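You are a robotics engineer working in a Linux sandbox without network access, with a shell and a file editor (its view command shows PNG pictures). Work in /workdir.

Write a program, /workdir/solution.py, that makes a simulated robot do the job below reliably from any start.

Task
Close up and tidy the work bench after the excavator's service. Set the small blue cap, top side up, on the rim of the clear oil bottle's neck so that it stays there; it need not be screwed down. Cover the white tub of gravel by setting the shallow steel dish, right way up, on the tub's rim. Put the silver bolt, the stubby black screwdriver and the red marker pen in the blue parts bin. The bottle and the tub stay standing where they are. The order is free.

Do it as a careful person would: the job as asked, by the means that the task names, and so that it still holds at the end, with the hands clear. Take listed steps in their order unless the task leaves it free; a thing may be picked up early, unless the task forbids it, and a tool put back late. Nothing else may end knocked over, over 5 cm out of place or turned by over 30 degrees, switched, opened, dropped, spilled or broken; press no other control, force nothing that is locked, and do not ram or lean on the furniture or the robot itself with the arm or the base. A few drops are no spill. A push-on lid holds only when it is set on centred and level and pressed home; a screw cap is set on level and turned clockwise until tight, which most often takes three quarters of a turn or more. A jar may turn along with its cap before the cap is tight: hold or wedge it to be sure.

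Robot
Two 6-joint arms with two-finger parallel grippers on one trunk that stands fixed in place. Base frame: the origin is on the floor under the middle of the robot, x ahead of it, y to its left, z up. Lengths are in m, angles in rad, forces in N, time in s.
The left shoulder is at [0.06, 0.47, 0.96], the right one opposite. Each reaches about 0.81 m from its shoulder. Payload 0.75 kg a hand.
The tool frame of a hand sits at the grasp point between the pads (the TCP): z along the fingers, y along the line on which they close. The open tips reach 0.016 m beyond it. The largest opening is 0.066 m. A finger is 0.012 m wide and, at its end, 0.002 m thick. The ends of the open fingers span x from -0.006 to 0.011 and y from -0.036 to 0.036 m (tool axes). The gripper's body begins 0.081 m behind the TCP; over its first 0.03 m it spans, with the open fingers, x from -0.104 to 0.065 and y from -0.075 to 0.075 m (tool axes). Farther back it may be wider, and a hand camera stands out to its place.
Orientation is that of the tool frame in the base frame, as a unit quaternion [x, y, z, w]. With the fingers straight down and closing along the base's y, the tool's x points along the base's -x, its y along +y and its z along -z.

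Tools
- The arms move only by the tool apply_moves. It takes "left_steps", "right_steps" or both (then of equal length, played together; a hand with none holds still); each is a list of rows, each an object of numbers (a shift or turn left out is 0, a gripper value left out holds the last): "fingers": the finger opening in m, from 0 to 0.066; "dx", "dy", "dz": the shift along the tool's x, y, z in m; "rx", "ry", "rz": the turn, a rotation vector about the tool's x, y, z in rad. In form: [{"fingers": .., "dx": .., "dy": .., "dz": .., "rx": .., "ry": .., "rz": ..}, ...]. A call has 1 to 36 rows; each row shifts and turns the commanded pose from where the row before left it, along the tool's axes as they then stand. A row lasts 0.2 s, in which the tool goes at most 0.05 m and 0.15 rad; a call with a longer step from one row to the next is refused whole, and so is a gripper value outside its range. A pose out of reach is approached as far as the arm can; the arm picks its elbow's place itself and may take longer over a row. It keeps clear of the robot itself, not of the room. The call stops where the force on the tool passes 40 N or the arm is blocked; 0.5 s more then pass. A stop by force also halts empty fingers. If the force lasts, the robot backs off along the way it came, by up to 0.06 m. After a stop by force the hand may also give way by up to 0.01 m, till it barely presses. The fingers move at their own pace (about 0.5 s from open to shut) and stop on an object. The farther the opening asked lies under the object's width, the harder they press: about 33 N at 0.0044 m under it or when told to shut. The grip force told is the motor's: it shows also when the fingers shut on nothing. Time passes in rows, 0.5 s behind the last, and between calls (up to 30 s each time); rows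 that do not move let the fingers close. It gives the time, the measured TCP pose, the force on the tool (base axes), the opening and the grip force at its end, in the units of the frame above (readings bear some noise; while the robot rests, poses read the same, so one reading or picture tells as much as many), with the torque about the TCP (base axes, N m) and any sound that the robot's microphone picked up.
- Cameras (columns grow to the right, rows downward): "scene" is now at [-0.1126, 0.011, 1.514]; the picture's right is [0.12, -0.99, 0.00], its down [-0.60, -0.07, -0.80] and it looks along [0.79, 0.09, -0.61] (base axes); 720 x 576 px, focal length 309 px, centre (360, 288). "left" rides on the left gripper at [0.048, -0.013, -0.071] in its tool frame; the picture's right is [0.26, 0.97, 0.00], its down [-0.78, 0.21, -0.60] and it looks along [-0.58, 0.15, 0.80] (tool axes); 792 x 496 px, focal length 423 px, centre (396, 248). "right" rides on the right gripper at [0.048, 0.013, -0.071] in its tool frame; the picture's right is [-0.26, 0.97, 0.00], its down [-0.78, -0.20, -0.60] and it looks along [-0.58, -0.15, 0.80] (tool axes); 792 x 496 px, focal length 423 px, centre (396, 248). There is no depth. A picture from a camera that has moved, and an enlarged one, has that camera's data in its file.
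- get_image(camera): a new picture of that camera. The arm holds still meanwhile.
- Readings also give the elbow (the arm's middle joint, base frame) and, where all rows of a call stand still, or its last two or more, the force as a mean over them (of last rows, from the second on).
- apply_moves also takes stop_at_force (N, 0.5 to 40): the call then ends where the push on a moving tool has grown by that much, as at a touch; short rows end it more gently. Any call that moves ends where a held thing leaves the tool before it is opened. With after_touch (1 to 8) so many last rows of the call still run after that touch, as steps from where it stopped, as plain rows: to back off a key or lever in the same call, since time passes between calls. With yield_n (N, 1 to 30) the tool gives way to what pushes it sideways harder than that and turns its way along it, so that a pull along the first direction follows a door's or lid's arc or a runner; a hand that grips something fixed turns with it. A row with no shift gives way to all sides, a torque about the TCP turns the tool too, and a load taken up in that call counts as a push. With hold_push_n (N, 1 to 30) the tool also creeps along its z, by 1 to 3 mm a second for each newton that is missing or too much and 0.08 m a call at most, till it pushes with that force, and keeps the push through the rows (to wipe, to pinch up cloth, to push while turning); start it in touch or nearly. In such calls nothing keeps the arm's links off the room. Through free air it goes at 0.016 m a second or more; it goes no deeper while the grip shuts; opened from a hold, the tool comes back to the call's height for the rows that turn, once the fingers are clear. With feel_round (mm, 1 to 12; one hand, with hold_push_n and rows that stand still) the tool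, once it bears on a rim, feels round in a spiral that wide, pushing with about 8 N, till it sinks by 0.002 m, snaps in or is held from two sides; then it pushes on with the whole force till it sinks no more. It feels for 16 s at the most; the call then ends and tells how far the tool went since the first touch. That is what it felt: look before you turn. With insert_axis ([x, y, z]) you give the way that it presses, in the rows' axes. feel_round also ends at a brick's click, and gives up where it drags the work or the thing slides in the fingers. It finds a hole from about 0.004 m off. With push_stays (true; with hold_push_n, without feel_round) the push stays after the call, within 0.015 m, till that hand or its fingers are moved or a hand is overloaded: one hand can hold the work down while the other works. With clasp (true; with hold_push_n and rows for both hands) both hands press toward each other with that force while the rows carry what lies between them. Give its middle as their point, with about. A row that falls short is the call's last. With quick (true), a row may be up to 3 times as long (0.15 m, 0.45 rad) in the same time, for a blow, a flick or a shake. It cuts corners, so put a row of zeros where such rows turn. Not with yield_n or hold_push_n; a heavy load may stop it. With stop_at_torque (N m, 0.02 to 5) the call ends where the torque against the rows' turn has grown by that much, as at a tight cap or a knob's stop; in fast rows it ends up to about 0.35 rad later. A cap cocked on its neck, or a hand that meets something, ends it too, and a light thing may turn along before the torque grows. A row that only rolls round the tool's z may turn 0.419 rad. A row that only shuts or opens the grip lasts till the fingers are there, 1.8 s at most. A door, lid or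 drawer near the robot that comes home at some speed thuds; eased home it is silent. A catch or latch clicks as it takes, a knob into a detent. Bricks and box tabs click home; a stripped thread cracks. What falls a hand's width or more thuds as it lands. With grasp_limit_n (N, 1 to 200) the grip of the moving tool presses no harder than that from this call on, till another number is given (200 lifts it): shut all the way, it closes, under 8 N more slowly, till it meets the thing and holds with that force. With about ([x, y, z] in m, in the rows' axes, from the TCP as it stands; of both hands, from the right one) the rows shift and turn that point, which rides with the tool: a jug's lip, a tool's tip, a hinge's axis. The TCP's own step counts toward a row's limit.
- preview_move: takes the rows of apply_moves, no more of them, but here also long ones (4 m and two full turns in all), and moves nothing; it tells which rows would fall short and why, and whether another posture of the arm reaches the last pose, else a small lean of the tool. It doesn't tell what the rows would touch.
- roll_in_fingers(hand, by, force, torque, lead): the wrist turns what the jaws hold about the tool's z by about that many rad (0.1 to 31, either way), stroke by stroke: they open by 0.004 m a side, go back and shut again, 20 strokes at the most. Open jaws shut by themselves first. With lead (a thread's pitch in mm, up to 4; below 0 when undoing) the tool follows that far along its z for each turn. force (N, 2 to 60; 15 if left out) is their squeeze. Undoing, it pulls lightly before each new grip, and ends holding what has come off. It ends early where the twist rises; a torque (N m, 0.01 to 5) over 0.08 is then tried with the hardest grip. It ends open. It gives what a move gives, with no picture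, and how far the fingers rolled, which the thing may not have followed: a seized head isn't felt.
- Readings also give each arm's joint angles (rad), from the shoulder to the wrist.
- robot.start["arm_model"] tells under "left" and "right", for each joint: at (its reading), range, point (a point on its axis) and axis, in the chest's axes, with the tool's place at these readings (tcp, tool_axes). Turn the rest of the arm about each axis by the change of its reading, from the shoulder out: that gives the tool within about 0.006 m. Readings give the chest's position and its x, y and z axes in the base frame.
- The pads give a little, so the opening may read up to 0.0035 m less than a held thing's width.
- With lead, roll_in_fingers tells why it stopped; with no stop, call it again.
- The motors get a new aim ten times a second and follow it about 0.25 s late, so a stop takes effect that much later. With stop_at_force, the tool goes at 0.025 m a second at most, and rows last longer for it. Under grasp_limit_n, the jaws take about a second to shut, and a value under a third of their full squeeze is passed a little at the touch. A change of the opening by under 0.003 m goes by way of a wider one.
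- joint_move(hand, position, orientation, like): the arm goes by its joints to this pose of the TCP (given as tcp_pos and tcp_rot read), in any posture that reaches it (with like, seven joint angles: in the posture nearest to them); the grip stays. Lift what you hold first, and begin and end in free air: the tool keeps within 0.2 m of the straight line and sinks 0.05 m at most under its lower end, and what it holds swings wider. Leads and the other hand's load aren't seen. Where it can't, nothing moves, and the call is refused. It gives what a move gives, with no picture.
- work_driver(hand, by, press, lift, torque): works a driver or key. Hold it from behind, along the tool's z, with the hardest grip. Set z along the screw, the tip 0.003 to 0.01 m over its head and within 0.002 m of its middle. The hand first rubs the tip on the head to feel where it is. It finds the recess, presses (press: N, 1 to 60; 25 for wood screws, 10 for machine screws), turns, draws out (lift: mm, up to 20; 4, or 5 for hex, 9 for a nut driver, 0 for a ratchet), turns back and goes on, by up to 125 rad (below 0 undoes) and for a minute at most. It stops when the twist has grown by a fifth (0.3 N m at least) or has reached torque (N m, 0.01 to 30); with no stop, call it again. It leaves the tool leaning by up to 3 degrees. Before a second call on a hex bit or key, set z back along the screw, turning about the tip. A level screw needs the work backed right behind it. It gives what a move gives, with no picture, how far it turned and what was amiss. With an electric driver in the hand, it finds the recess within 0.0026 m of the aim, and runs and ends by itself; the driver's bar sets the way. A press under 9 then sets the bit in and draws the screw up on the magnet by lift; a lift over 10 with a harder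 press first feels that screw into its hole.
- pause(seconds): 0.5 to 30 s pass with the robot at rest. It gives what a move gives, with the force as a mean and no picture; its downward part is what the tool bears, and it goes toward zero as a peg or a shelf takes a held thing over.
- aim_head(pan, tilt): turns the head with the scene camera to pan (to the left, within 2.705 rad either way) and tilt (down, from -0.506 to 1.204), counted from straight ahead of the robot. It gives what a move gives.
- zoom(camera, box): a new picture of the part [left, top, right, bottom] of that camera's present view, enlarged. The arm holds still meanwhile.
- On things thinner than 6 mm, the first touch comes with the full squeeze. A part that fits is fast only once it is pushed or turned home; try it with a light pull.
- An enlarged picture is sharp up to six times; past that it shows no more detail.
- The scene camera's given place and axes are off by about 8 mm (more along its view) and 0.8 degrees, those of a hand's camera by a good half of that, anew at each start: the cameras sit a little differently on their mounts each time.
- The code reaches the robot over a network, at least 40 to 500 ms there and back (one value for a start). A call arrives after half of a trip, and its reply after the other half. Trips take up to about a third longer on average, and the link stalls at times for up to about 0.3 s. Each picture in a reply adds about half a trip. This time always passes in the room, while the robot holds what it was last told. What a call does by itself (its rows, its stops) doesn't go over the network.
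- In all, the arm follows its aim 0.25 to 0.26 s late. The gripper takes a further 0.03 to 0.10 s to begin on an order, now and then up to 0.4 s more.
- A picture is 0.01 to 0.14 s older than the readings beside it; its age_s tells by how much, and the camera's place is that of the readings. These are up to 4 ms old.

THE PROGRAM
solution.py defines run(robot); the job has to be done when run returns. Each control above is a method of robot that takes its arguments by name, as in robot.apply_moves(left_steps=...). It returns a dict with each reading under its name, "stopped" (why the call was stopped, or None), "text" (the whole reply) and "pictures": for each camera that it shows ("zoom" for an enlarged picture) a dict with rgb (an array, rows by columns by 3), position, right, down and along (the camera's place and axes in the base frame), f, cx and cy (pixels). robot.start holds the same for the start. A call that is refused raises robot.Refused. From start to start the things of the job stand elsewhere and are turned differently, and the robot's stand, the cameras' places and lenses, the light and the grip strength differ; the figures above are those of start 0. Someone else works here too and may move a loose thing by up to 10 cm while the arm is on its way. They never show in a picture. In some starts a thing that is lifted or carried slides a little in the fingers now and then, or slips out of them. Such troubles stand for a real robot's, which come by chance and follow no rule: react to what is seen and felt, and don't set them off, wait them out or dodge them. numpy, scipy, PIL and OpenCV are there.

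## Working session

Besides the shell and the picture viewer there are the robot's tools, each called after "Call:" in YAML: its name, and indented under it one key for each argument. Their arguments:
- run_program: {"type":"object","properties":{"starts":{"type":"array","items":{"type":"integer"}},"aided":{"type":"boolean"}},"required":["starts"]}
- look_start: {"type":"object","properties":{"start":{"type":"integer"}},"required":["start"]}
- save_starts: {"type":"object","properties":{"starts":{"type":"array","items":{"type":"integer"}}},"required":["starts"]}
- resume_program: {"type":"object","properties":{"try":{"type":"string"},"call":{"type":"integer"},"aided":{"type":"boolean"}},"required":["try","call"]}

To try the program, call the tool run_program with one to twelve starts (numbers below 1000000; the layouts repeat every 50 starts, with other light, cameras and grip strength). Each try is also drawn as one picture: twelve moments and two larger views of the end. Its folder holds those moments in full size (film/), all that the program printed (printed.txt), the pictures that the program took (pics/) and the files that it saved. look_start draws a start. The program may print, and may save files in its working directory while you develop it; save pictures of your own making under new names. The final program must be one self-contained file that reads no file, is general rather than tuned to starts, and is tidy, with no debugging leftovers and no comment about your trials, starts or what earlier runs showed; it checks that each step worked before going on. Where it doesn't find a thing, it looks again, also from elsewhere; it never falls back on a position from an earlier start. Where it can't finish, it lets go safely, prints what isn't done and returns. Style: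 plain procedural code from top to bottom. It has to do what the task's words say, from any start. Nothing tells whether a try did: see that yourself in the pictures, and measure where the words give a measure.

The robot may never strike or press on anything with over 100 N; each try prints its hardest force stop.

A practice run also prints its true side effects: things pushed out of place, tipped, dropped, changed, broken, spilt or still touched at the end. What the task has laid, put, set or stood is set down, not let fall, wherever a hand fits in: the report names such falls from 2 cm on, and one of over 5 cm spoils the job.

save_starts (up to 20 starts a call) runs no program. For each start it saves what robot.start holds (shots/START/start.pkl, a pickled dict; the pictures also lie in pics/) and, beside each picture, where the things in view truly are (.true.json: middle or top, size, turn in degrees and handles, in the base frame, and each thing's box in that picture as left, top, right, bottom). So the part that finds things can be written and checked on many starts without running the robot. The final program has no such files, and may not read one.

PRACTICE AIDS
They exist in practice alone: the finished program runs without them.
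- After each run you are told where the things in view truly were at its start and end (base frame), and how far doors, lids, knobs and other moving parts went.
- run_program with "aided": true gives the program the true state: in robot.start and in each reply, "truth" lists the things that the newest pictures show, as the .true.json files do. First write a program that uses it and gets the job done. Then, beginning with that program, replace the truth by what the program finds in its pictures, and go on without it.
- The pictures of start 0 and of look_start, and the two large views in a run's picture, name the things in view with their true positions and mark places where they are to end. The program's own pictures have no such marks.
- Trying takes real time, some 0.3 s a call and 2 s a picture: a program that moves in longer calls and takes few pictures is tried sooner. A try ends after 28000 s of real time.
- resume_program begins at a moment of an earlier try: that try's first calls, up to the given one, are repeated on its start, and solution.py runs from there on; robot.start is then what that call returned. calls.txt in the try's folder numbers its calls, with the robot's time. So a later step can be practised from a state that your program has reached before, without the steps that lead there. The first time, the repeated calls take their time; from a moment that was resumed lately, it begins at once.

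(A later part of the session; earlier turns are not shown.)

```bash
cd /workdir && cat parts/p6_job*.py
```

```text
# ---------------------------------------------------------------- looking around

# Where the left hand looks at the bench from above: its place, lean and roll. The right hand mirrors it.
SWEEP = (([0.33, 0.42, 1.17], 0, 0), ([0.5, 0.4, 1.17], 0.3, 1.5), ([0.5, 0.1, 1.17], 0.6, -1.0),
         ([0.42, 0.2, 1.17], 0.2, 2.6), ([0.42, 0.25, 1.17], 0.2, -1.4))
UPPER_ARM_BOX = block((-0.04, 0.1, 2), (-0.04, 0.04, 2), (0, 0.34, 2))
FOREARM_BOX = block((-0.04, 0.33, 2), (-0.045, 0.045, 2), (-0.04, 0.04, 2))


def travel(S, hand, q):
    if not np.isfinite(q).all():
        raise Trouble(f"a place is out of the {hand} arm's reach")
    for posture, pace in zip((*plan_way(S, hand, q), q), (0.5, 1.0, 0.5)):
        move_to(S, hand, posture, pace)


def park(S):
    """Bring both arms out of the way; one that meets something tries again from higher up."""
    for hand in HANDS:
        home = joints_for(hand, frame([0.3, SHOULDER[hand][1], 1.19], pointing(0, 0, 0)))
        if miss(S, hand, home) > 0.02:
            try:
                travel(S, hand, home)
            except Trouble:
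                lift(S, hand, LIFT)
                travel(S, hand, home)


def tie_in(S, shot, reach):
    tie = tie_to_map(S, shot, reach)
    if tie:
        S.ties.append(tie)
        refit_calibration(S)


def look(S, hand):
    """A view from a hand's camera, which also betters the calibration."""
    shot = hand_shot(S, hand)
    tie_in(S, shot, 15)
    return sight(S, shot)


def glance(S, name):
    """The scene camera's view of a thing's surroundings, without what the arms and their load cover."""
    middle = project(true_camera(S, S.scene), S.things[name][:3, 3] + size_of(name)[2] / 2 * UP)
    left, top = np.clip(middle / 4 + [-90, 72], 0, [540, 432])
    shot = scene_shot(S, [int(left)], [int(top)])
    for hand in HANDS:
        upper, fore, _, tool = link_frames(hand, true_joints(S, hand))
        fingers = np.concatenate([finger_points(FINGER, side, finger_gap(S, hand)) for side in (-1, 1)])
        for pose, points in ((upper, UPPER_ARM_BOX), (fore, FOREARM_BOX), (tool, GRIPPER), (tool, fingers),
                             (tool, np.r_[S.load, [PAD]])):
            shot.seen &= ~outline_mask(true_camera(S, shot), carry(pose, points), shot.seen.shape, 8)
    return sight(S, shot)


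def sweep(S, hand):
    """Shots of a hand's half of the bench from above."""
    side, shots = np.sign(SHOULDER[hand][1]), []
    set_fingers(S, hand, OPEN)
    for place, lean, roll in SWEEP:
        place = np.multiply(place, [1, side, 1])
        move_to(S, hand, joints_for(hand, frame(place, pointing(bearing(hand, place), lean, roll * side))), 1.0)
        shots.append(hand_shot(S, hand))
    park(S)
    return shots


def calibrate(S):
    """Fit the cameras and the arms' joints to one another by the bench's mottling; gives the hands' views."""
    park(S)
    S.reply = S.robot.aim_head(pan=0.0, tilt=0.77)
    S.scene, shots = scene_shot(S), []
    draw_map(S)
    for hand in HANDS:
        own = sweep(S, hand)
        for shot in own:
            tie_in(S, shot, 60)
        S.fingertips.append(fingertip_pixels(S, own))
        shots += own
    draw_map(S)
    S.ties = [tie for tie in (tie_to_map(S, shot, 6) for shot in shots) if tie]
    refit_calibration(S)
    return [sight(S, shot) for shot in shots]


def survey(S, views=()):
    """With the arms out of the way, see in the scene camera's picture where everything is now."""
    park(S)
    S.scene, S.surveyed = scene_shot(S), S.reply["time"]
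    draw_map(S)
    view = sight(S, S.scene)
    for name in LARGE + RODS + ("cap",):
        if name in S.things and support(S, name) != "bin":
            fit = expect(S, view, name)
            if fit.there and support(S, name) == "bench":
                note(S, name, fit.pose)
            elif fit.gone and not find_on_bench(S, [view], name) and support(S, name) == "bench":
                # A thing that is missing may lie on its goal and hide it.
                if all(other in S.things for other in GOALS if GOALS[other] == name):
                    del S.things[name]
        elif name not in S.things and name != S.held and not find_on_bench(S, [view], name):
            find_on_bench(S, views, name)


def inspect(S, goal, hand=None):
    """Look from close by at what lies in or on a goal; a hand that is not there yet goes there and back."""
    place = S.things[goal][:3, 3] + (SEAT_Z[goal] - BENCH_Z + 0.15) * UP
    arm = hand or min(HANDS, key=lambda arm: length(place - SHOULDER[arm]))
    like = true_joints(S, arm) if hand else solve_joints(arm, frame(place, pointing(bearing(arm, place), 0.4, 0)))
    posture = plan_look(S, arm, goal, np.clip(like, JOINT_LOW, JOINT_HIGH))
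    travel(S, arm, posture)
    set_fingers(S, arm, OPEN)
    view = look(S, arm)
    if goal == "bin":
        track(S, view, goal)
        find_in_bin(S, view)
    else:
        find_on_rim(S, view, next(name for name in GOALS if GOALS[name] == goal))
    park(S)


def seek(S, name):
    """Look from elsewhere for a thing that the scene camera does not show."""
    if GOALS.get(name) in S.things:
        inspect(S, GOALS[name])
    if name not in S.things:
        find_on_bench(S, [sight(S, shot) for hand in HANDS for shot in sweep(S, hand)], name)
    if name not in S.things:
        raise Trouble(f"the {name} is nowhere to be seen")


# ---------------------------------------------------------------- moving a thing

MOST_DETOURS = 4


def check_grip(S, plan):
    if finger_gap(S, plan.hand) < EMPTY:
        raise Trouble(f"the {plan.name} has slipped out of the fingers")


def check_unmoved(S, view, name, tolerance):
    fit = expect(S, view, name)
    if fit.gone or fit.there and displacement(name, fit.pose, S.things[name]) > tolerance:
        raise Trouble(f"the {name} has moved")


def grasp(S, plan):
    """Go to a thing, looking at it on the way, and shut the fingers on it."""
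    hand, name = plan.hand, plan.name
    set_fingers(S, hand, plan.opening)
    for _ in range(3):
        former = S.things[name]
        if not grip_cost(S, name, grip_space(S, name), hand, (former @ plan.grip)[None], plan.opening)[0] < BLOCKED:
            raise Trouble(f"the {name} needs another grip")
        travel(S, hand, before_grip(hand, former @ plan.grip))
        if not track(S, look(S, hand), name):
            del S.things[name]
            raise Trouble(f"the {name} is not where it was")
        if displacement(name, S.things[name], former) < 0.006:
            break
    tool = S.things[name] @ plan.grip
    hover(S, hand, tool, PAD)
    check_unmoved(S, sight(S, hand_shot(S, hand)), name, 0.008)
    if lower(S, hand, tool[2, 3], 0.005) > 0.005:
        raise Trouble(f"the fingers do not get down round the {name}")
    set_fingers(S, hand, 0)
    if not GRIPS[name].width[0] < finger_gap(S, hand) < GRIPS[name].width[1]:
        raise Trouble(f"the {name} is not between the fingers")


def pick_up(S, plan):
    hand, name = plan.hand, plan.name
    grasp(S, plan)
    S.held, S.sources[name] = name, S.things.pop(name)
    plan.hold = shifted(plan.hold, (true_tool(S, hand) - S.sources[name] @ plan.grip)[2, 3] * UP)
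    S.load = carry(np.linalg.inv(plan.hold), surface_points(name))
    lift(S, hand, LIFT)
    check_load(S, plan)


def check_load(S, plan):
    """Make sure that a thing is still held; what has to go on a rim is also measured in the fingers."""
    check_grip(S, plan)
    if plan.name not in RODS:
        see_load(S, sight(S, hand_shot(S, plan.hand)), plan)


def drawn_in(hand, tool, distance):
    """A pose a little nearer to the shoulder: a hand that bears on something drifts outward."""
    return shifted(tool, -distance * heading(bearing(hand, tool[:3, 3])))


def centre_cap(S, plan, inward):
    """Steer the cap over or onto the neck, with both in one picture; gives the tool's height at the rim."""
    hand = plan.hand
    for _ in range(4):
        view = sight(S, hand_shot(S, hand))
        cap, seen = see_load(S, view, plan)
        neck = standing(*S.things["bottle"][:2, 3], 0, SEAT_Z["bottle"] + SINK)
        fit = fit_pose(screened(view, {"cap": cap}), "neck", neck, 0.005 * np.eye(3, 6))
        if not seen or fit.share < 0.15 or fit.score < SEEN_FROM["neck"]:
            raise Trouble("the cap and the neck are not both in sight")
        before = true_tool(S, hand)
        target = drawn_in(hand, shifted(before, fit.pose[:3, 3] - cap[:3, 3]), inward)
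        if before[2, 3] < target[2, 3] + 0.001:
            follow(S, hand, at_height(hand, true_joints(S, hand), target[2, 3] + 0.012), 0.4)
        lower(S, hand, target[2, 3] + 0.004, 0.012)
        take_aim(S, hand, target, np.linalg.inv(plan.hold)[:3, 3], 0.0004)
        after = true_tool(S, hand)
        if length((after - before)[:3, 3]) < 0.001 or after[2, 3] < target[2, 3] - 0.005:
            break
    return target[2, 3]


def put_down(S, plan):
    hand, name, goal = plan.hand, plan.name, plan.goal
    if goal not in (*S.things, "bench"):
        raise Trouble(f"the {goal} is out of sight")
    plan_placing(S, plan)
    travel(S, hand, arc(hand, plan.target @ plan.hold, BIN_HEIGHT + 0.015 if goal == "bin" else LIFT + SINK)[0])
    check_load(S, plan)
    tool, middle = plan.target @ plan.hold, np.linalg.inv(plan.hold)[:3, 3]
    if goal == "bin":
        check_unmoved(S, glance(S, goal), goal, 0.008)
        descend(S, hand, tool, 0.05, middle)
    if goal != "bench":
        check_unmoved(S, glance(S, goal), goal, 0.008 if goal == "bin" else 0.004)
    if goal in ("bin", "bench"):
        hover(S, hand, tool, middle)
        seated = lower(S, hand, tool[2, 3] - 0.001, 0.005) + fall_height(name, goal, plan.target) < MOST_FALL
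    else:
        hover(S, hand, drawn_in(hand, shifted(tool, SINK * UP), 0.0025), middle)
        if name == "cap":
            seated = any(lower(S, hand, centre_cap(S, plan, inward) - 0.006, 0.004) < 0.0025
                         for inward in (0.001, 0.002, 0))
        else:
            seated = 0.002 < lower(S, hand, tool[2, 3] - 0.03, 0.006) < 0.057
    if not seated:
        raise Trouble(f"the {name} does not come to rest where it should")
    check_grip(S, plan)
    let_go(S, plan)
    S.things[name] = plan.target
    S.dropped.discard(name)


def let_go(S, plan):
    set_fingers(S, plan.hand, np.clip(finger_gap(S, plan.hand), GRIPS[plan.name].opening, OPEN))
    S.held, S.load = None, NO_LOAD
    lift(S, plan.hand, LIFT)


def deliver(S, plan):
    """Put a held thing at its goal; if that does not work, on a free spot of the bench."""
    for goal in [plan.goal] * 3 + ["bench"] * 2:
        if goal != plan.goal:
            plan.goal, plan.then = goal, None
        try:
            return put_down(S, plan)
        except Trouble as trouble:
            check_grip(S, plan)
            print(f"Trying again: {trouble}.")
            lift(S, plan.hand, 0.025)
            survey(S)
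            check_load(S, plan)
    raise Trouble(f"there is no place for the {plan.name}")


def give_up(S, plan):
    """Empty the hand; what it still holds is set back where it was taken from."""
    try:
        if S.held and finger_gap(S, plan.hand) > EMPTY:
            tool = S.sources[plan.name] @ plan.grip
            travel(S, plan.hand, arc(plan.hand, tool, LIFT)[0])
            lower(S, plan.hand, tool[2, 3], 0.012)
    finally:
        if S.held and finger_gap(S, plan.hand) <= EMPTY:
            S.dropped.add(plan.name)
        let_go(S, plan)


def transfer(S, plan):
    try:
        pick_up(S, plan)
        deliver(S, plan)
    except Trouble as trouble:
        print(f"Starting over: {trouble}.")
        S.failures[plan.hand].append(solve_joints(plan.hand, S.sources[plan.name] @ plan.grip))
        return give_up(S, plan)
    if plan.goal == "bench":
        S.detours[plan.name] += 1
    else:
        inspect(S, plan.goal, plan.hand)


def make_room(S, name, cost):
    """Slide the bin a little, once at the most, if that makes a part easier to put in; tells whether it was tried."""
    plan = name in RODS and not S.bin_slid and choose_slide(S, name, 0.8 * min(cost, BLOCKED))
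    if not plan:
        return False
    try:
        grasp(S, plan)
        S.bin_slid = True
        move_to(S, plan.hand, solve_joints(plan.hand, shifted(true_tool(S, plan.hand), plan.shift)), 0.2, 0.01)
        note(S, "bin", shifted(S.things["bin"], plan.shift))
    finally:
        let_go(S, plan)
    return True


def bring(S, name, may_wait):
    """Get a thing to its goal; it may wait if that is hard, or easier once the others are out of the way."""
    for _ in range(4):
        if S.reply["time"] > S.surveyed:
            survey(S)
        for needed in (GOALS[name], name):
            if needed not in S.things:
                seek(S, needed)
        if is_done(S, name):
            return
        if S.detours[name] > MOST_DETOURS:
            raise Trouble(f"the {name} keeps ending on the bench")
        S.sources[name] = S.things[name]
        plan = choose_transfer(S, name)
        if may_wait and plan.cost > EASY:
            if plan.cost > TIGHT or cost_among(S, name, all_else_done(S, name)) < 0.7 * plan.cost:
                return
        if plan.cost > TIGHT and make_room(S, name, plan.cost):
            continue
        if plan.cost > BLOCKED:
            raise Trouble(f"the {name} is hard to get at")
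        transfer(S, plan)


# ---------------------------------------------------------------- the job

def run(robot):
    S = SimpleNamespace(robot=robot, reply=robot.start, lag={hand: np.zeros(6) for hand in HANDS},
                        calibration=np.zeros(len(CALIBRATION_SPREAD)), ties=[], fingertips=[],
                        things={}, sources={}, laid={}, held=None, load=NO_LOAD, dropped=set(), bin_slid=False,
                        detours=dict.fromkeys(GOALS, 0), failures={hand: [] for hand in HANDS})
    try:
        survey(S, calibrate(S))
        for may_wait, name in itertools.product((True, False, False), GOALS):
            try:
                bring(S, name, may_wait)
            except Trouble as trouble:
                print(f"Left for later: {trouble}.")
        park(S)
    except Trouble as trouble:
        print(f"Stopped: {trouble}.")
    undone = [f"the {name} has not been set down at the {goal}" for name, goal in GOALS.items()
              if name in S.dropped or not is_done(S, name)]
    print("Not done: " + "; ".join(undone) + "." if undone else "All done.")
```

```bash
cd /workdir && cat parts/p5_plan*.py; cat dev/hemtest.py
```

```text
# ---------------------------------------------------------------- planning

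# Points on the undersides of gripper and arm, so close together that the bin's wall does not fit between them.
GRIPPER = np.concatenate([
    block((-0.018, 0.018, 2), (-0.075, 0.075, 19), (-0.076, -0.076, 1)),
    block((-0.006, 0.006, 2), (-0.075, 0.075, 7), (-0.076, -0.076, 1)),
    block((-0.021, 0.021, 2), (-0.075, 0.075, 3), (-0.083, -0.091, 2)),
    block((-0.024, 0.024, 2), (-0.075, 0.075, 7), (-0.098, -0.098, 1)),
    block((-0.047, 0, 6), (-0.024, 0.024, 4), (0, 0, 1)) @ turn(1, 0.436).T + [-0.061, 0, -0.114],
    block((-0.052, -0.03, 4), (-0.024, 0.024, 3), (-0.108, -0.108, 1)),
    block((-0.115, -0.045, 3), (-0.024, 0.024, 3), (-0.118, -0.118, 1)),
    block((-0.028, 0.028, 2), (-0.032, 0.032, 2), (-0.11, -0.22, 11))])
CAMERA_BODY = block((-0.012, 0.016, 4), (-0.01, 0.01, 3), (0.002, -0.016, 2))
FOREARM_BODY = np.r_[block((-0.04, 0.32, 19), (-0.042, 0.042, 2), (-0.04, -0.04, 1)),
                     block((-0.04, 0.32, 37), (0, 0, 1), (-0.04, -0.04, 1))]
FINGER_EDGES = np.concatenate([FINGER[:4] + share * (FINGER[4:] - FINGER[:4]) for share in np.linspace(0, 1.2, 7)]
                              + [KNUCKLE[3::5]])
NO_LOAD = np.zeros((0, 3))
# How things are gripped: the fingers' opening before and on the thing, height of the fingertips, turn round
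# the thing, span along it, distance from its axis, slope of the gripped wall, the hand's bank, its most pitch,
# and what it costs to lift the thing and to set it down with a stretched arm.
GRIP_FIELDS = ("opening", "width", "tips", "round", "along", "radius", "slope", "bank", "pitch", "strain")
GRIPS = {name: SimpleNamespace(**dict(zip(GRIP_FIELDS, row))) for name, row in {
    "cap": (0.052, (0.028, 0.036), 0.0025, np.pi, (0, 0), 0, 0, 0, -0.25, (6, 6)),
    "dish": (0.04, (0.0012, 0.008), 0.016, np.pi, (0, 0), 0.0675, 0.33, 0, 0.85, (1200, 150)),
    "marker": (0.034, (0.012, 0.021), 0.001, 0.5, (-0.02, 0.02), 0, 0, 0.36, 0.85, (10, 10)),
    "screwdriver": (0.05, (0.024, 0.039), 0.002, 0.5, (-0.028, -0.018), 0, 0, 0.42, 0.85, (10, 10)),
    "bolt": (0.026, (0.005, 0.02), 0.0005, 0.9, (-0.008, 0.002), 0, 0, 0.33, 0.85, (10, 10)),
    "bin": (0.04, (0.0012, 0.014), 0.1, np.pi, (-0.05, 0.05), 0.071, 0, 0, 0.85, (20, 20))}.items()}
# From how far, and at what slant, a hand's camera looks at each goal.
LOOKS = {"bin": (0.32, 0.0), "tub": (0.25, 0.5), "bottle": (0.17, 0.6)}
# Margins round the things, and what it costs to come within each.
MARGINS, MARGIN_COSTS = np.array([0.004, 0.007, 0.011, 0.017, 0.026]), np.array([30, 12, 2.5, 1, 0.5])
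FLOOR_CORNER, FLOOR_CELL, FLOOR_SHAPE = np.array([0.1, -0.85]), 0.002, (450, 850)
EASY, TIGHT, BLOCKED = 12.0, 21.0, 45.0
LIFT, MOST_FALL, SLIDE = 0.04, 0.042, 0.036
# The wrist stays this far ahead of the waist's axis; near that axis the arm would swing round.
WRIST_AHEAD = 0.16


def height_map(things, bench=True):
    """For each cell of the bench and each margin, the height under which a point is within that margin."""
    heights = np.zeros(FLOOR_SHAPE + MARGINS.shape, np.float32) + np.float32(BENCH_Z + MARGINS if bench else 0)
    for name, pose in things.items():
        first = np.clip((pose[:2, 3] - 0.17 - FLOOR_CORNER) / FLOOR_CELL, 0, np.subtract(FLOOR_SHAPE, 170)).astype(int)
        points = FLOOR_CORNER + (first + np.moveaxis(np.mgrid[:170, :170], 0, -1) + 0.5) * FLOOR_CELL
        window = heights[first[0]:first[0] + 170, first[1]:first[1] + 170]
        for prism in PRISMS[name]:
            near = beside(prism, pose, points)[..., None] < MARGINS
            window[:] = np.maximum(window, near * (pose[2, 3] + prism[5] + MARGINS))
    return heights


def free_space(things, touching=()):
    """Height maps for the arm, and for fingers and load, which may come near what is named in touching."""
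    rest = {name: pose for name, pose in things.items() if name not in touching}
    return SimpleNamespace(arm=height_map(things), fingers=height_map(rest, "bench" not in touching))


def grip_space(S, name):
    return free_space(S.things, ("bench", name, support(S, name)))


def headroom(heights, points):
    """How far sets of points stay above a height map, for each margin."""
    cells = [(points[..., k] - np.float32(FLOOR_CORNER[k])) / FLOOR_CELL for k in (0, 1)]
    rows, columns = (np.clip(cells[k], 0, FLOOR_SHAPE[k] - 1).astype(np.int32) for k in (0, 1))
    under = heights.reshape(-1, len(MARGINS)).take(np.moveaxis(rows * FLOOR_SHAPE[1] + columns, -1, 0), 0)
    return (np.moveaxis(points[..., 2], -1, 0)[..., None] - under).min(0)


def crowding(space, hand, ways, gap, load=NO_LOAD):
    """Cost of how near an arm comes to things in ways (rows of postures), with a load's points in its tool's axes."""
    _, fore, _, tool = (pose.astype(np.float32) for pose in link_frames(hand, np.nan_to_num(ways)))
    fingers = np.concatenate([finger_points(FINGER_EDGES, side, np.expand_dims(gap, (-2, -1))) for side in (-1, 1)], -2)
    body = np.r_[GRIPPER, CAMERA_BODY + MOUNT[hand][:3, 3]]
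    parts = [(space.arm, fore, FOREARM_BODY), (space.arm, tool, body), (space.fingers, tool, fingers)]
    if load.size:
        parts.append((space.fingers, tool, load[..., None, :, :]))
    room = np.min([headroom(heights, carry(pose, np.float32(points))) for heights, pose, points in parts], 0).min(-2)
    return np.clip(-room / 0.004, 0, 1) @ MARGIN_COSTS + 1000 * excess(-room[..., 0]) + 0 * ways.sum((-2, -1))


def awkwardness(hand, q, strain=6):
    """Cost of postures: near a joint's limit, stretched, with the wrist far rolled or the hand far tilted."""
    room = np.minimum(q - JOINT_LOW, JOINT_HIGH - q)
    return ((2 * excess(1 - room / 0.3) ** 2).sum(-1) + 0.3 * q[..., 3] ** 2 + 0.03 * q[..., 5] ** 2
            + strain * excess(STRETCHED - q[..., 2]) ** 2 + 2.4 * (1 + tool_at(hand, q)[..., 2, 2]))


def grip_box(name):
    grip = GRIPS[name]
    return [-1, -1, -0.85, -1, grip.along[0]], [1, 1, grip.pitch, 1, grip.along[1]]


def past_middle(numbers):
    """Numbers from -1 to 1, of which the middle half count as zero."""
    return np.sign(numbers) * excess(2 * np.abs(numbers) - 1)


def grips_for(name, numbers):
    """Grips on a thing: the tool's pose in its axes before and after the fingers shut, their opening and a cost.

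    The numbers are the turn round the thing, side, pitch, bank and place along it.
    A rod that is taken askew needs a wider opening, and turns square to the fingers as they shut.
    The bin is taken by the top of a side wall, or of the middle of its back wall."""
    grip, (angle, side, pitch, bank, along) = GRIPS[name], numbers.T
    if name == "bin":
        angle = np.round(angle + 1) / 2
        along = np.where(angle == 0.5, BIN_HALF[1] - BIN_HALF[0], along)
    angle = grip.round * (past_middle(angle) if name in RODS else angle)
    skew = angle * (name in RODS)
    opening = (grip.opening + 0.012 * np.sin(np.abs(skew))) / np.cos(skew)
    bank = grip.bank * grip.opening / opening * past_middle(bank)
    axes = turn(0, bank - grip.slope) @ turn(2, np.where(side > 0, np.pi, 0)) @ turn(1, np.pi + pitch)
    tips = fingertips(0 * opening if grip.slope else opening) - PAD
    pad = np.stack(np.broadcast_arrays(0, grip.radius, grip.tips - (tips * axes[:, None, 2]).sum(-1).min(-1)), -1)
    square = frame(pad - axes @ PAD, axes)
    seen_edge_on = excess(-0.35 - pitch) * (name == "dish")
    cost = 12 * np.abs(skew) + 4 * np.abs(bank) + 15 * bank ** 2 + 10 * seen_edge_on
    before, after = standing(along, 0, angle, 0) @ square, standing(along, 0, angle - skew, 0) @ square
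    return SimpleNamespace(grip=before, hold=after, opening=opening, cost=cost)


def fingertips(gap):
    return np.concatenate([finger_points(FINGER[:2], side, np.expand_dims(gap, -1)) for side in (-1, 1)], -2)


def arc(hand, tool, heights):
    """Postures at some heights over poses of the tool, from where the shoulder alone brings it down."""
    return at_height(hand, joints_for(hand, tool)[..., None, :], tool[..., None, 2, 3] + heights)


def before_grip(hand, tool):
    """The posture from which the hand's camera has a last look at what is to be gripped."""
    offset = tool[..., :3, :3] @ [0.008, 0, -0.045]
    offset[..., 2] = np.maximum(offset[..., 2], LIFT)
    return joints_for(hand, shifted(tool, offset))


def grip_cost(S, name, space, hand, tool, opening):
    """Cost of gripping a thing at some poses of the tool; postures that have failed before are shunned."""
    ways = np.concatenate([arc(hand, tool, [0, 0.025]), before_grip(hand, tool)[:, None]], 1)
    failures = sum(8 * np.exp(-(length(ways[:, 0, :5] - q[:5]) / 0.3) ** 2) for q in S.failures[hand])
    return awkwardness(hand, ways, GRIPS[name].strain[0]).mean(1) + crowding(space, hand, ways, opening) + failures


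def goal_box(goal):
    """Range of x, y, turn, roll, tilt and gap over the seat, where a thing is set down."""
    if goal == "bin":
        return [-0.1, -0.06, -np.pi, -0.6, -0.8, 0.002], [0.1, 0.06, np.pi, 0.6, 0.8, 0.04]
    if goal == "bench":
        return [0.3, -0.55, -np.pi, 0, 0, 0], [0.66, 0.4, np.pi, 0, 0, 0]
    return [0, 0, -np.pi, 0, 0, 0], [0, 0, np.pi, 0, 0, 0]


def goal_poses(S, name, goal, numbers):
    x, y, yaw, roll, tilt, gap = numbers.T
    axes = turn(1, tilt) @ turn(0, roll)
    poses = standing(x, y, yaw) @ frame([0, 0, 0], axes)
    if goal != "bench":
        poses = S.things[goal] @ poses
    poses[:, 2, 3] = SEAT_Z[goal] + gap - (surface_points(name) @ axes[:, 2].T).min(0)
    return poses


def middle_of(name):
    """The point of a thing round which its weight lies."""
    return np.array([[np.mean(GRIPS[name].along), 0, AXIS_HEIGHT.get(name, 0)]])


def fall_height(name, goal, poses):
    """How far a thing's middle sinks when it is let go."""
    return carry(poses, middle_of(name))[..., 0, 2] - middle_of(name)[0, 2] - SEAT_Z[goal]


def bare_room(S, name):
    """For each cell of the map, how far round it the bench is bare or covered by this thing alone."""
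    shown = on_level(S.map.camera, project(S.map.camera, carry(S.sources[name], surface_points(name))))
    hull = cv2.convexHull(((MAP_CORNER - shown[:, :2]) / CELL)[:, ::-1].astype(np.int32))
    own = morph(cv2.fillConvexPoly(np.zeros(MAP_SHAPE, np.uint8), hull, 1), cv2.MORPH_DILATE, 31)
    bare = morph((S.map.bare | own) & S.map.bench, cv2.MORPH_CLOSE, 25)
    return cv2.distanceTransform(bare.astype(np.uint8), cv2.DIST_L2, 5) * CELL


def goal_space(S, name, goal):
    # What lies loose in the bin may be brushed, so it counts as lower than it is.
    things = {other: shifted(pose, -0.012 * UP * (support(S, other) == "bin"))
              for other, pose in others(S, name).items()}
    space = free_space(things, ("bench",) if goal == "bin" else ("bench", goal))
    space.room = bare_room(S, name) if goal == "bench" else None
    return space


def goal_cost(S, space, hand, name, goal, holds, numbers):
    poses, opening = goal_poses(S, name, goal, numbers), GRIPS[name].opening
    tool, cost = poses @ holds, 0.5 * numbers[:, 3] ** 2 + numbers[:, 4] ** 2
    if goal == "bin":
        fall = fall_height(name, goal, poses)
        tips = carry(tool, fingertips(opening))
        cost += (fall / 0.014) ** 2 + 400 * excess(fall - 0.015) + 3000 * excess(fall + 0.005 - MOST_FALL)
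        cost += 3000 * excess(SEAT_Z[goal] + 0.002 - tips[..., 2].min(-1))
        inside = carry(np.linalg.inv(S.things[goal]), np.concatenate([tips, carry(poses, surface_points(name))], -2))
        cost += 20000 * excess(np.abs(inside[..., :2]) - BIN_INSIDE).max((-2, -1))
    if goal == "bench":
        room = map_value(space.room, poses[:, :3, 3]) - length(surface_points(name)[:, :2]).max()
        cost += 100 * excess(0.04 - room) + 3000 * excess(0.005 - room)
    ways = arc(hand, tool, [0, 0.035, 0.07, 0.105] if goal == "bin" else [0, LIFT])
    load = carry(np.linalg.inv(holds), surface_points(name))
    return cost + awkwardness(hand, ways[:, 0], GRIPS[name].strain[1]) + crowding(space, hand, ways, opening, load)


def plan_transfer(S, hand, name, goal, pick=True, then=None, like=None):
    """The best grip and place for taking a thing to a goal, from where another transfer may go on.

    The numbers searched are five for the grip, six for the place and the turn of the next grip."""
    here, there = grip_space(S, name), goal_space(S, name, goal)

    def gripping(numbers):
        grips = grips_for(name, numbers[:, :5])
        tools = [(here, hand, S.things[name] @ grips.grip, grips.opening)] if pick else []
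        if then:
            lying = goal_poses(S, name, goal, numbers[:, 5:11]) @ standing(0, 0, numbers[:, 11], 0)
            tools.append((there, then.hand, lying @ then.grip, then.opening))
        return tools

    def placing(numbers):
        grips = grips_for(name, numbers[:, :5])
        return grips.cost + goal_cost(S, there, hand, name, goal, grips.hold, numbers[:, 5:11])

    def reach_there(numbers):
        holds = grips_for(name, numbers[:, :5]).hold
        return joints_for(hand, goal_poses(S, name, goal, numbers[:, 5:11]) @ holds).sum(1)

    def reach_here(numbers):
        postures = [joints_for(arm, tool) + before_grip(arm, tool) for _, arm, tool, _ in gripping(numbers)]
        return np.hstack([numbers, *postures]).sum(1)

    def cost(numbers):
        return placing(numbers) + sum(grip_cost(S, name, *each) for each in gripping(numbers))

    free_turn = np.pi if then and name not in RODS else 0
    low, high = (a + b + [c] for a, b, c in zip(grip_box(name), goal_box(goal), (-free_turn, free_turn)))
    tries = random_tries(low, high, 100000 if then else 40000)
    tries = tries[np.isfinite(batched(reach_there, tries))]
    tries = tries[np.isfinite(batched(reach_here, tries))][:12000 if goal in ("bin", "bench") else 2000]
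    if len(tries) > 2000:
        tries = tries[np.argsort(batched(placing, tries))[:2000]]
    if like:
        tries = np.r_[tries, [like.numbers]]
    numbers, total = search(cost, tries, low, high, 64 if goal == "bin" else 16)
    best = grips_for(name, numbers[None, :5])
    return SimpleNamespace(name=name, hand=hand, goal=goal, cost=total, numbers=numbers, then=then,
                           grip=best.grip[0], hold=best.hold[0], opening=best.opening[0],
                           target=goal_poses(S, name, goal, numbers[None, 5:11])[0])


def choose_transfer(S, name):
    """Straight to the goal if that goes well, or else by way of a free spot on the bench."""
    goal = GOALS[name]
    hands = sorted(HANDS, key=lambda hand: length(S.things[goal][:2, 3] - SHOULDER[hand][:2]))
    plans = [plan_transfer(S, hands[0], name, goal)]
    if plans[0].cost > (10 if goal == "bin" else 1):
        plans.append(plan_transfer(S, hands[1], name, goal))
    if min(plan.cost for plan in plans) > EASY:
        ideal = plan_transfer(S, hands[0], name, goal, pick=False)
        plans.append(plan_transfer(S, hands[0], name, goal, like=ideal))
        detour = ideal.cost + 8 * (1 + S.detours[name])
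        for hand in hands:
            if min(plan.cost for plan in plans) > detour:
                plans.append(plan_transfer(S, hand, name, "bench", then=ideal))
                plans[-1].cost += detour
    return min(plans, key=lambda plan: plan.cost)


def cost_among(S, name, things):
    """What the transfer of a thing would cost if things stood otherwise."""
    return choose_transfer(SimpleNamespace(**{**vars(S), "things": things}), name).cost


def all_else_done(S, name):
    """How things will stand when only one of them is left to do."""
    things = {other: pose for other, pose in S.things.items() if other == name or other not in GOALS}
    for other, goal in GOALS.items():
        if other != name and other not in RODS and goal in things:
            things[other] = standing(*things[goal][:2, 3], 0, SEAT_Z[goal])
    return things


def plan_slide(S, shift):
    """A grip on the bin for sliding it a little over the bench."""
    pose, space, (low, high) = S.things["bin"], grip_space(S, "bin"), grip_box("bin")
    hand = min(HANDS, key=lambda hand: length(pose[:2, 3] - SHOULDER[hand][:2]))

    def cost(numbers):
        grips, ends = grips_for("bin", numbers), (pose, shifted(pose, shift))
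        return sum(grip_cost(S, "bin", space, hand, end @ grips.grip, grips.opening) for end in ends)

    numbers, total = search(cost, random_tries(low, high, 2000), low, high, 16)
    best = grips_for("bin", numbers[None])
    return SimpleNamespace(name="bin", hand=hand, cost=total, grip=best.grip[0], opening=best.opening[0], shift=shift)


def choose_slide(S, name, to_beat):
    """The slide of the bin, away from a part or toward the robot, that best brings that part's cost under a mark."""
    pose, best = S.things["bin"], None
    place = carry(np.linalg.inv(pose) @ S.things[name], middle_of(name))[0, :2]
    for way in (pose[:3, :2] @ unit(np.clip(place, -BIN_HALF, BIN_HALF) - place), heading(np.pi)):
        plan = plan_slide(S, SLIDE * way)
        cost = cost_among(S, name, {**S.things, "bin": shifted(pose, plan.shift)}) if plan.cost < BLOCKED else np.inf
        if cost < to_beat:
            best, to_beat = plan, cost
    return best


def plan_placing(S, plan):
    """The best place at the goal for a thing as it now sits in the fingers."""
    space, (low, high) = goal_space(S, plan.name, plan.goal), goal_box(plan.goal)
    if plan.then:
        low, high = plan.numbers[5:11] - [0.02, 0.02, 0.1, 0, 0, 0], plan.numbers[5:11] + [0.02, 0.02, 0.1, 0, 0, 0]
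    wide = plan.goal in ("bin", "bench") and not plan.then
    tries = np.r_[random_tries(low, high, 6000 if wide else 300), [np.clip(plan.numbers[5:11], low, high)]]

    def cost(numbers):
        turning = 1 - np.cos(numbers[:, 2] - plan.numbers[7])
        return turning + goal_cost(S, space, plan.hand, plan.name, plan.goal, plan.hold, numbers)

    numbers, total = search(cost, tries, low, high, 32 if wide else 4)
    if total > BLOCKED:
        raise Trouble(f"no way to set the {plan.name} down as it is held")
    plan.numbers[5:11], plan.target = numbers, goal_poses(S, plan.name, plan.goal, numbers[None])[0]


def plan_way(S, hand, goal):
    """Two postures by way of which an arm gets to a goal: one over its start, one over its end."""
    space, gap = free_space(S.things), finger_gap(S, hand)
    # A rod may swivel between the pads, so it crosses the bench with room to hang down.
    swivels = (-1.4, -0.7, 0.7, 1.4) if S.held in RODS else ()
    hanging = np.concatenate([S.load] + [(S.load[::4] - PAD) @ turn(1, angle) + PAD for angle in swivels])

    def passage(a, b, count, load=S.load):
        ways = a[..., None, :] + np.linspace(0, 1, count)[:, None] * (b - a)[..., None, :]
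        distance = length(np.diff(tool_at(hand, ways)[..., :3, 3], axis=-2)).sum(-1)
        costs = crowding(space, hand, ways[..., None, :], gap, load)
        return distance * (1 + 10 * costs.mean(-1)) + 0.2 * excess(costs.max(-1) - costs[..., [0, -1]].max(-1))

    def over(q):
        higher = [q] + [lifted(hand, q, height) for height in (0.04, 0.08, 0.12, 0.16)]
        vias = raised(np.array(higher), np.array([0, 0.1, 0.2, 0.35, 0.55])[:, None]).reshape(-1, 6)
        reach = (link_frames(hand, vias)[2][:, :3, 3] - SHOULDER[hand]) @ heading(q[0])
        return vias[(vias[:, 1] >= min(q[1], JOINT_LOW[1])) & (reach >= min(reach[0], WRIST_AHEAD))]

    start = true_joints(S, hand)
    first, last = over(start), over(goal)
    costs = passage(start, first, 12)[:, None] + passage(first[:, None], last, 24, hanging) + passage(goal, last, 12)
    i, j = np.unravel_index(costs.argmin(), costs.shape)
    return first[i], last[j]


def plan_look(S, hand, goal, like):
    """A posture much like another from which the hand's camera sees a goal past the fingers."""
    points = surface_points(goal)
    if goal == "bin":
        points = block((-0.11, 0.11, 5), (-0.07, 0.07, 3), (0, 0, 1))
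    points = carry(S.things[goal], points[points[:, 2] > points[:, 2].max() - 0.03])
    contents = [name for name in GOALS if support(S, name) == goal]
    space, screens = free_space(S.things), height_map(others(S, goal, *contents), False)
    camera, blind, (distance, slant) = tool_camera(S, hand), finger_mask(S, hand), LOOKS[goal]
    blind = morph(np.pad(blind, 300, constant_values=True), cv2.MORPH_DILATE, 21)
    depth = cv2.distanceTransform(blind.astype(np.uint8), cv2.DIST_L2, 3)

    def cost(q):
        tool = tool_at(hand, q)
        pixels = project(camera, carry(np.linalg.inv(tool), points)) + 300
        pixels = np.clip(pixels, 0, np.subtract(depth.shape[::-1], 1)).astype(int)
        covered = depth[pixels[..., 1], pixels[..., 0]]
        eye = (tool @ camera.pose)[:, :3, 3]
        rays = points[::3, None] + np.linspace(0.05, 0.8, 12)[:, None] * (eye[:, None, None] - points[::3, None])
        hidden, away = (headroom(screens, rays)[..., 0] < 0).mean(-1), eye - points.mean(0)
        return ((20 * np.minimum(covered / 20, 1) + covered / 20).mean(-1) + 15 * hidden
                + (np.log(length(away) / distance) / 0.15) ** 2 + ((np.arccos(unit(away)[:, 2]) - slant) / 0.2) ** 2
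                + 3 * crowding(space, hand, q[:, None], finger_gap(S, hand)) + awkwardness(hand, q)
                + ((q - like) ** 2) @ [2, 1, 1, 1, 1, 1])

    low, high = np.maximum(like - 0.9, JOINT_LOW + 0.03), np.minimum(like + 0.9, JOINT_HIGH - 0.03)
    return search(cost, random_tries(low, high, 3000), low, high, 16)[0]


exec(open('/workdir/dev/lib.py').read())
part=int(sys.argv[1]); _b=unlike_bench; _f=find
for d in sorted(glob.glob('/workdir/runs/02[6-9]*/states.pkl')+glob.glob('/workdir/runs/03*/states.pkl'))[part::2]:
    if not os.path.exists(d.replace('states','log')): continue
    run=d.split('/')[-2]+'/'; L=load(run); st=pickle.load(open(d,'rb')); ks=sorted(st); seen={}
    if not ks: continue
    for k in ks:
        S=SimpleNamespace(**pickle.loads(st[k]))
        rods=[r for r in RODS if r in S.things and support(S,r)=='bench' and (r not in seen or displacement(r,seen[r],S.things[r])>0.005)]
        if not rods: continue
        S.scene=scene_at(S,L,k-7); draw_map(S)
        for r in rods:
            seen[r]=S.things[r]; v=[]
            def unlike_bench(*a): r=_b(*a); v.append(np.sort(r.reshape(13,12).mean(1))[-3]); return r
            s=hemmed_side(S,r); unlike_bench=_b
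            if s:
                print(run,k,r,s,np.round(v,2),S.things[r][:2,3].round(3)); cv2.imwrite(f'/tmp/hem_{run[:-1]}_{k}_{r}.png',crop(S,S.scene,carry(S.things[r],block((-.08,.08,2),(-.08,.08,2),(0,0,1))),240,1.0)[0])
        if 0:
            view=sight(S,S.scene)
            for n in RODS+('cap',):
                if not is_done(S,n): continue
                fits=[]
                def find(S,views,name,places,good,*a): return _f(S,views,name,places,lambda f:fits.append(f),*a)
                find_on_bench(S,[view],n)
                for f in fits:
                    if f.share>0.65 and f.on_bench>0.3 and f.score>SEEN_FROM[n]: print('   FALSE',run,n,'%.2f %.2f %.2f'%(f.score,f.share,f.on_bench),f.pose[:2,3].round(2))
```

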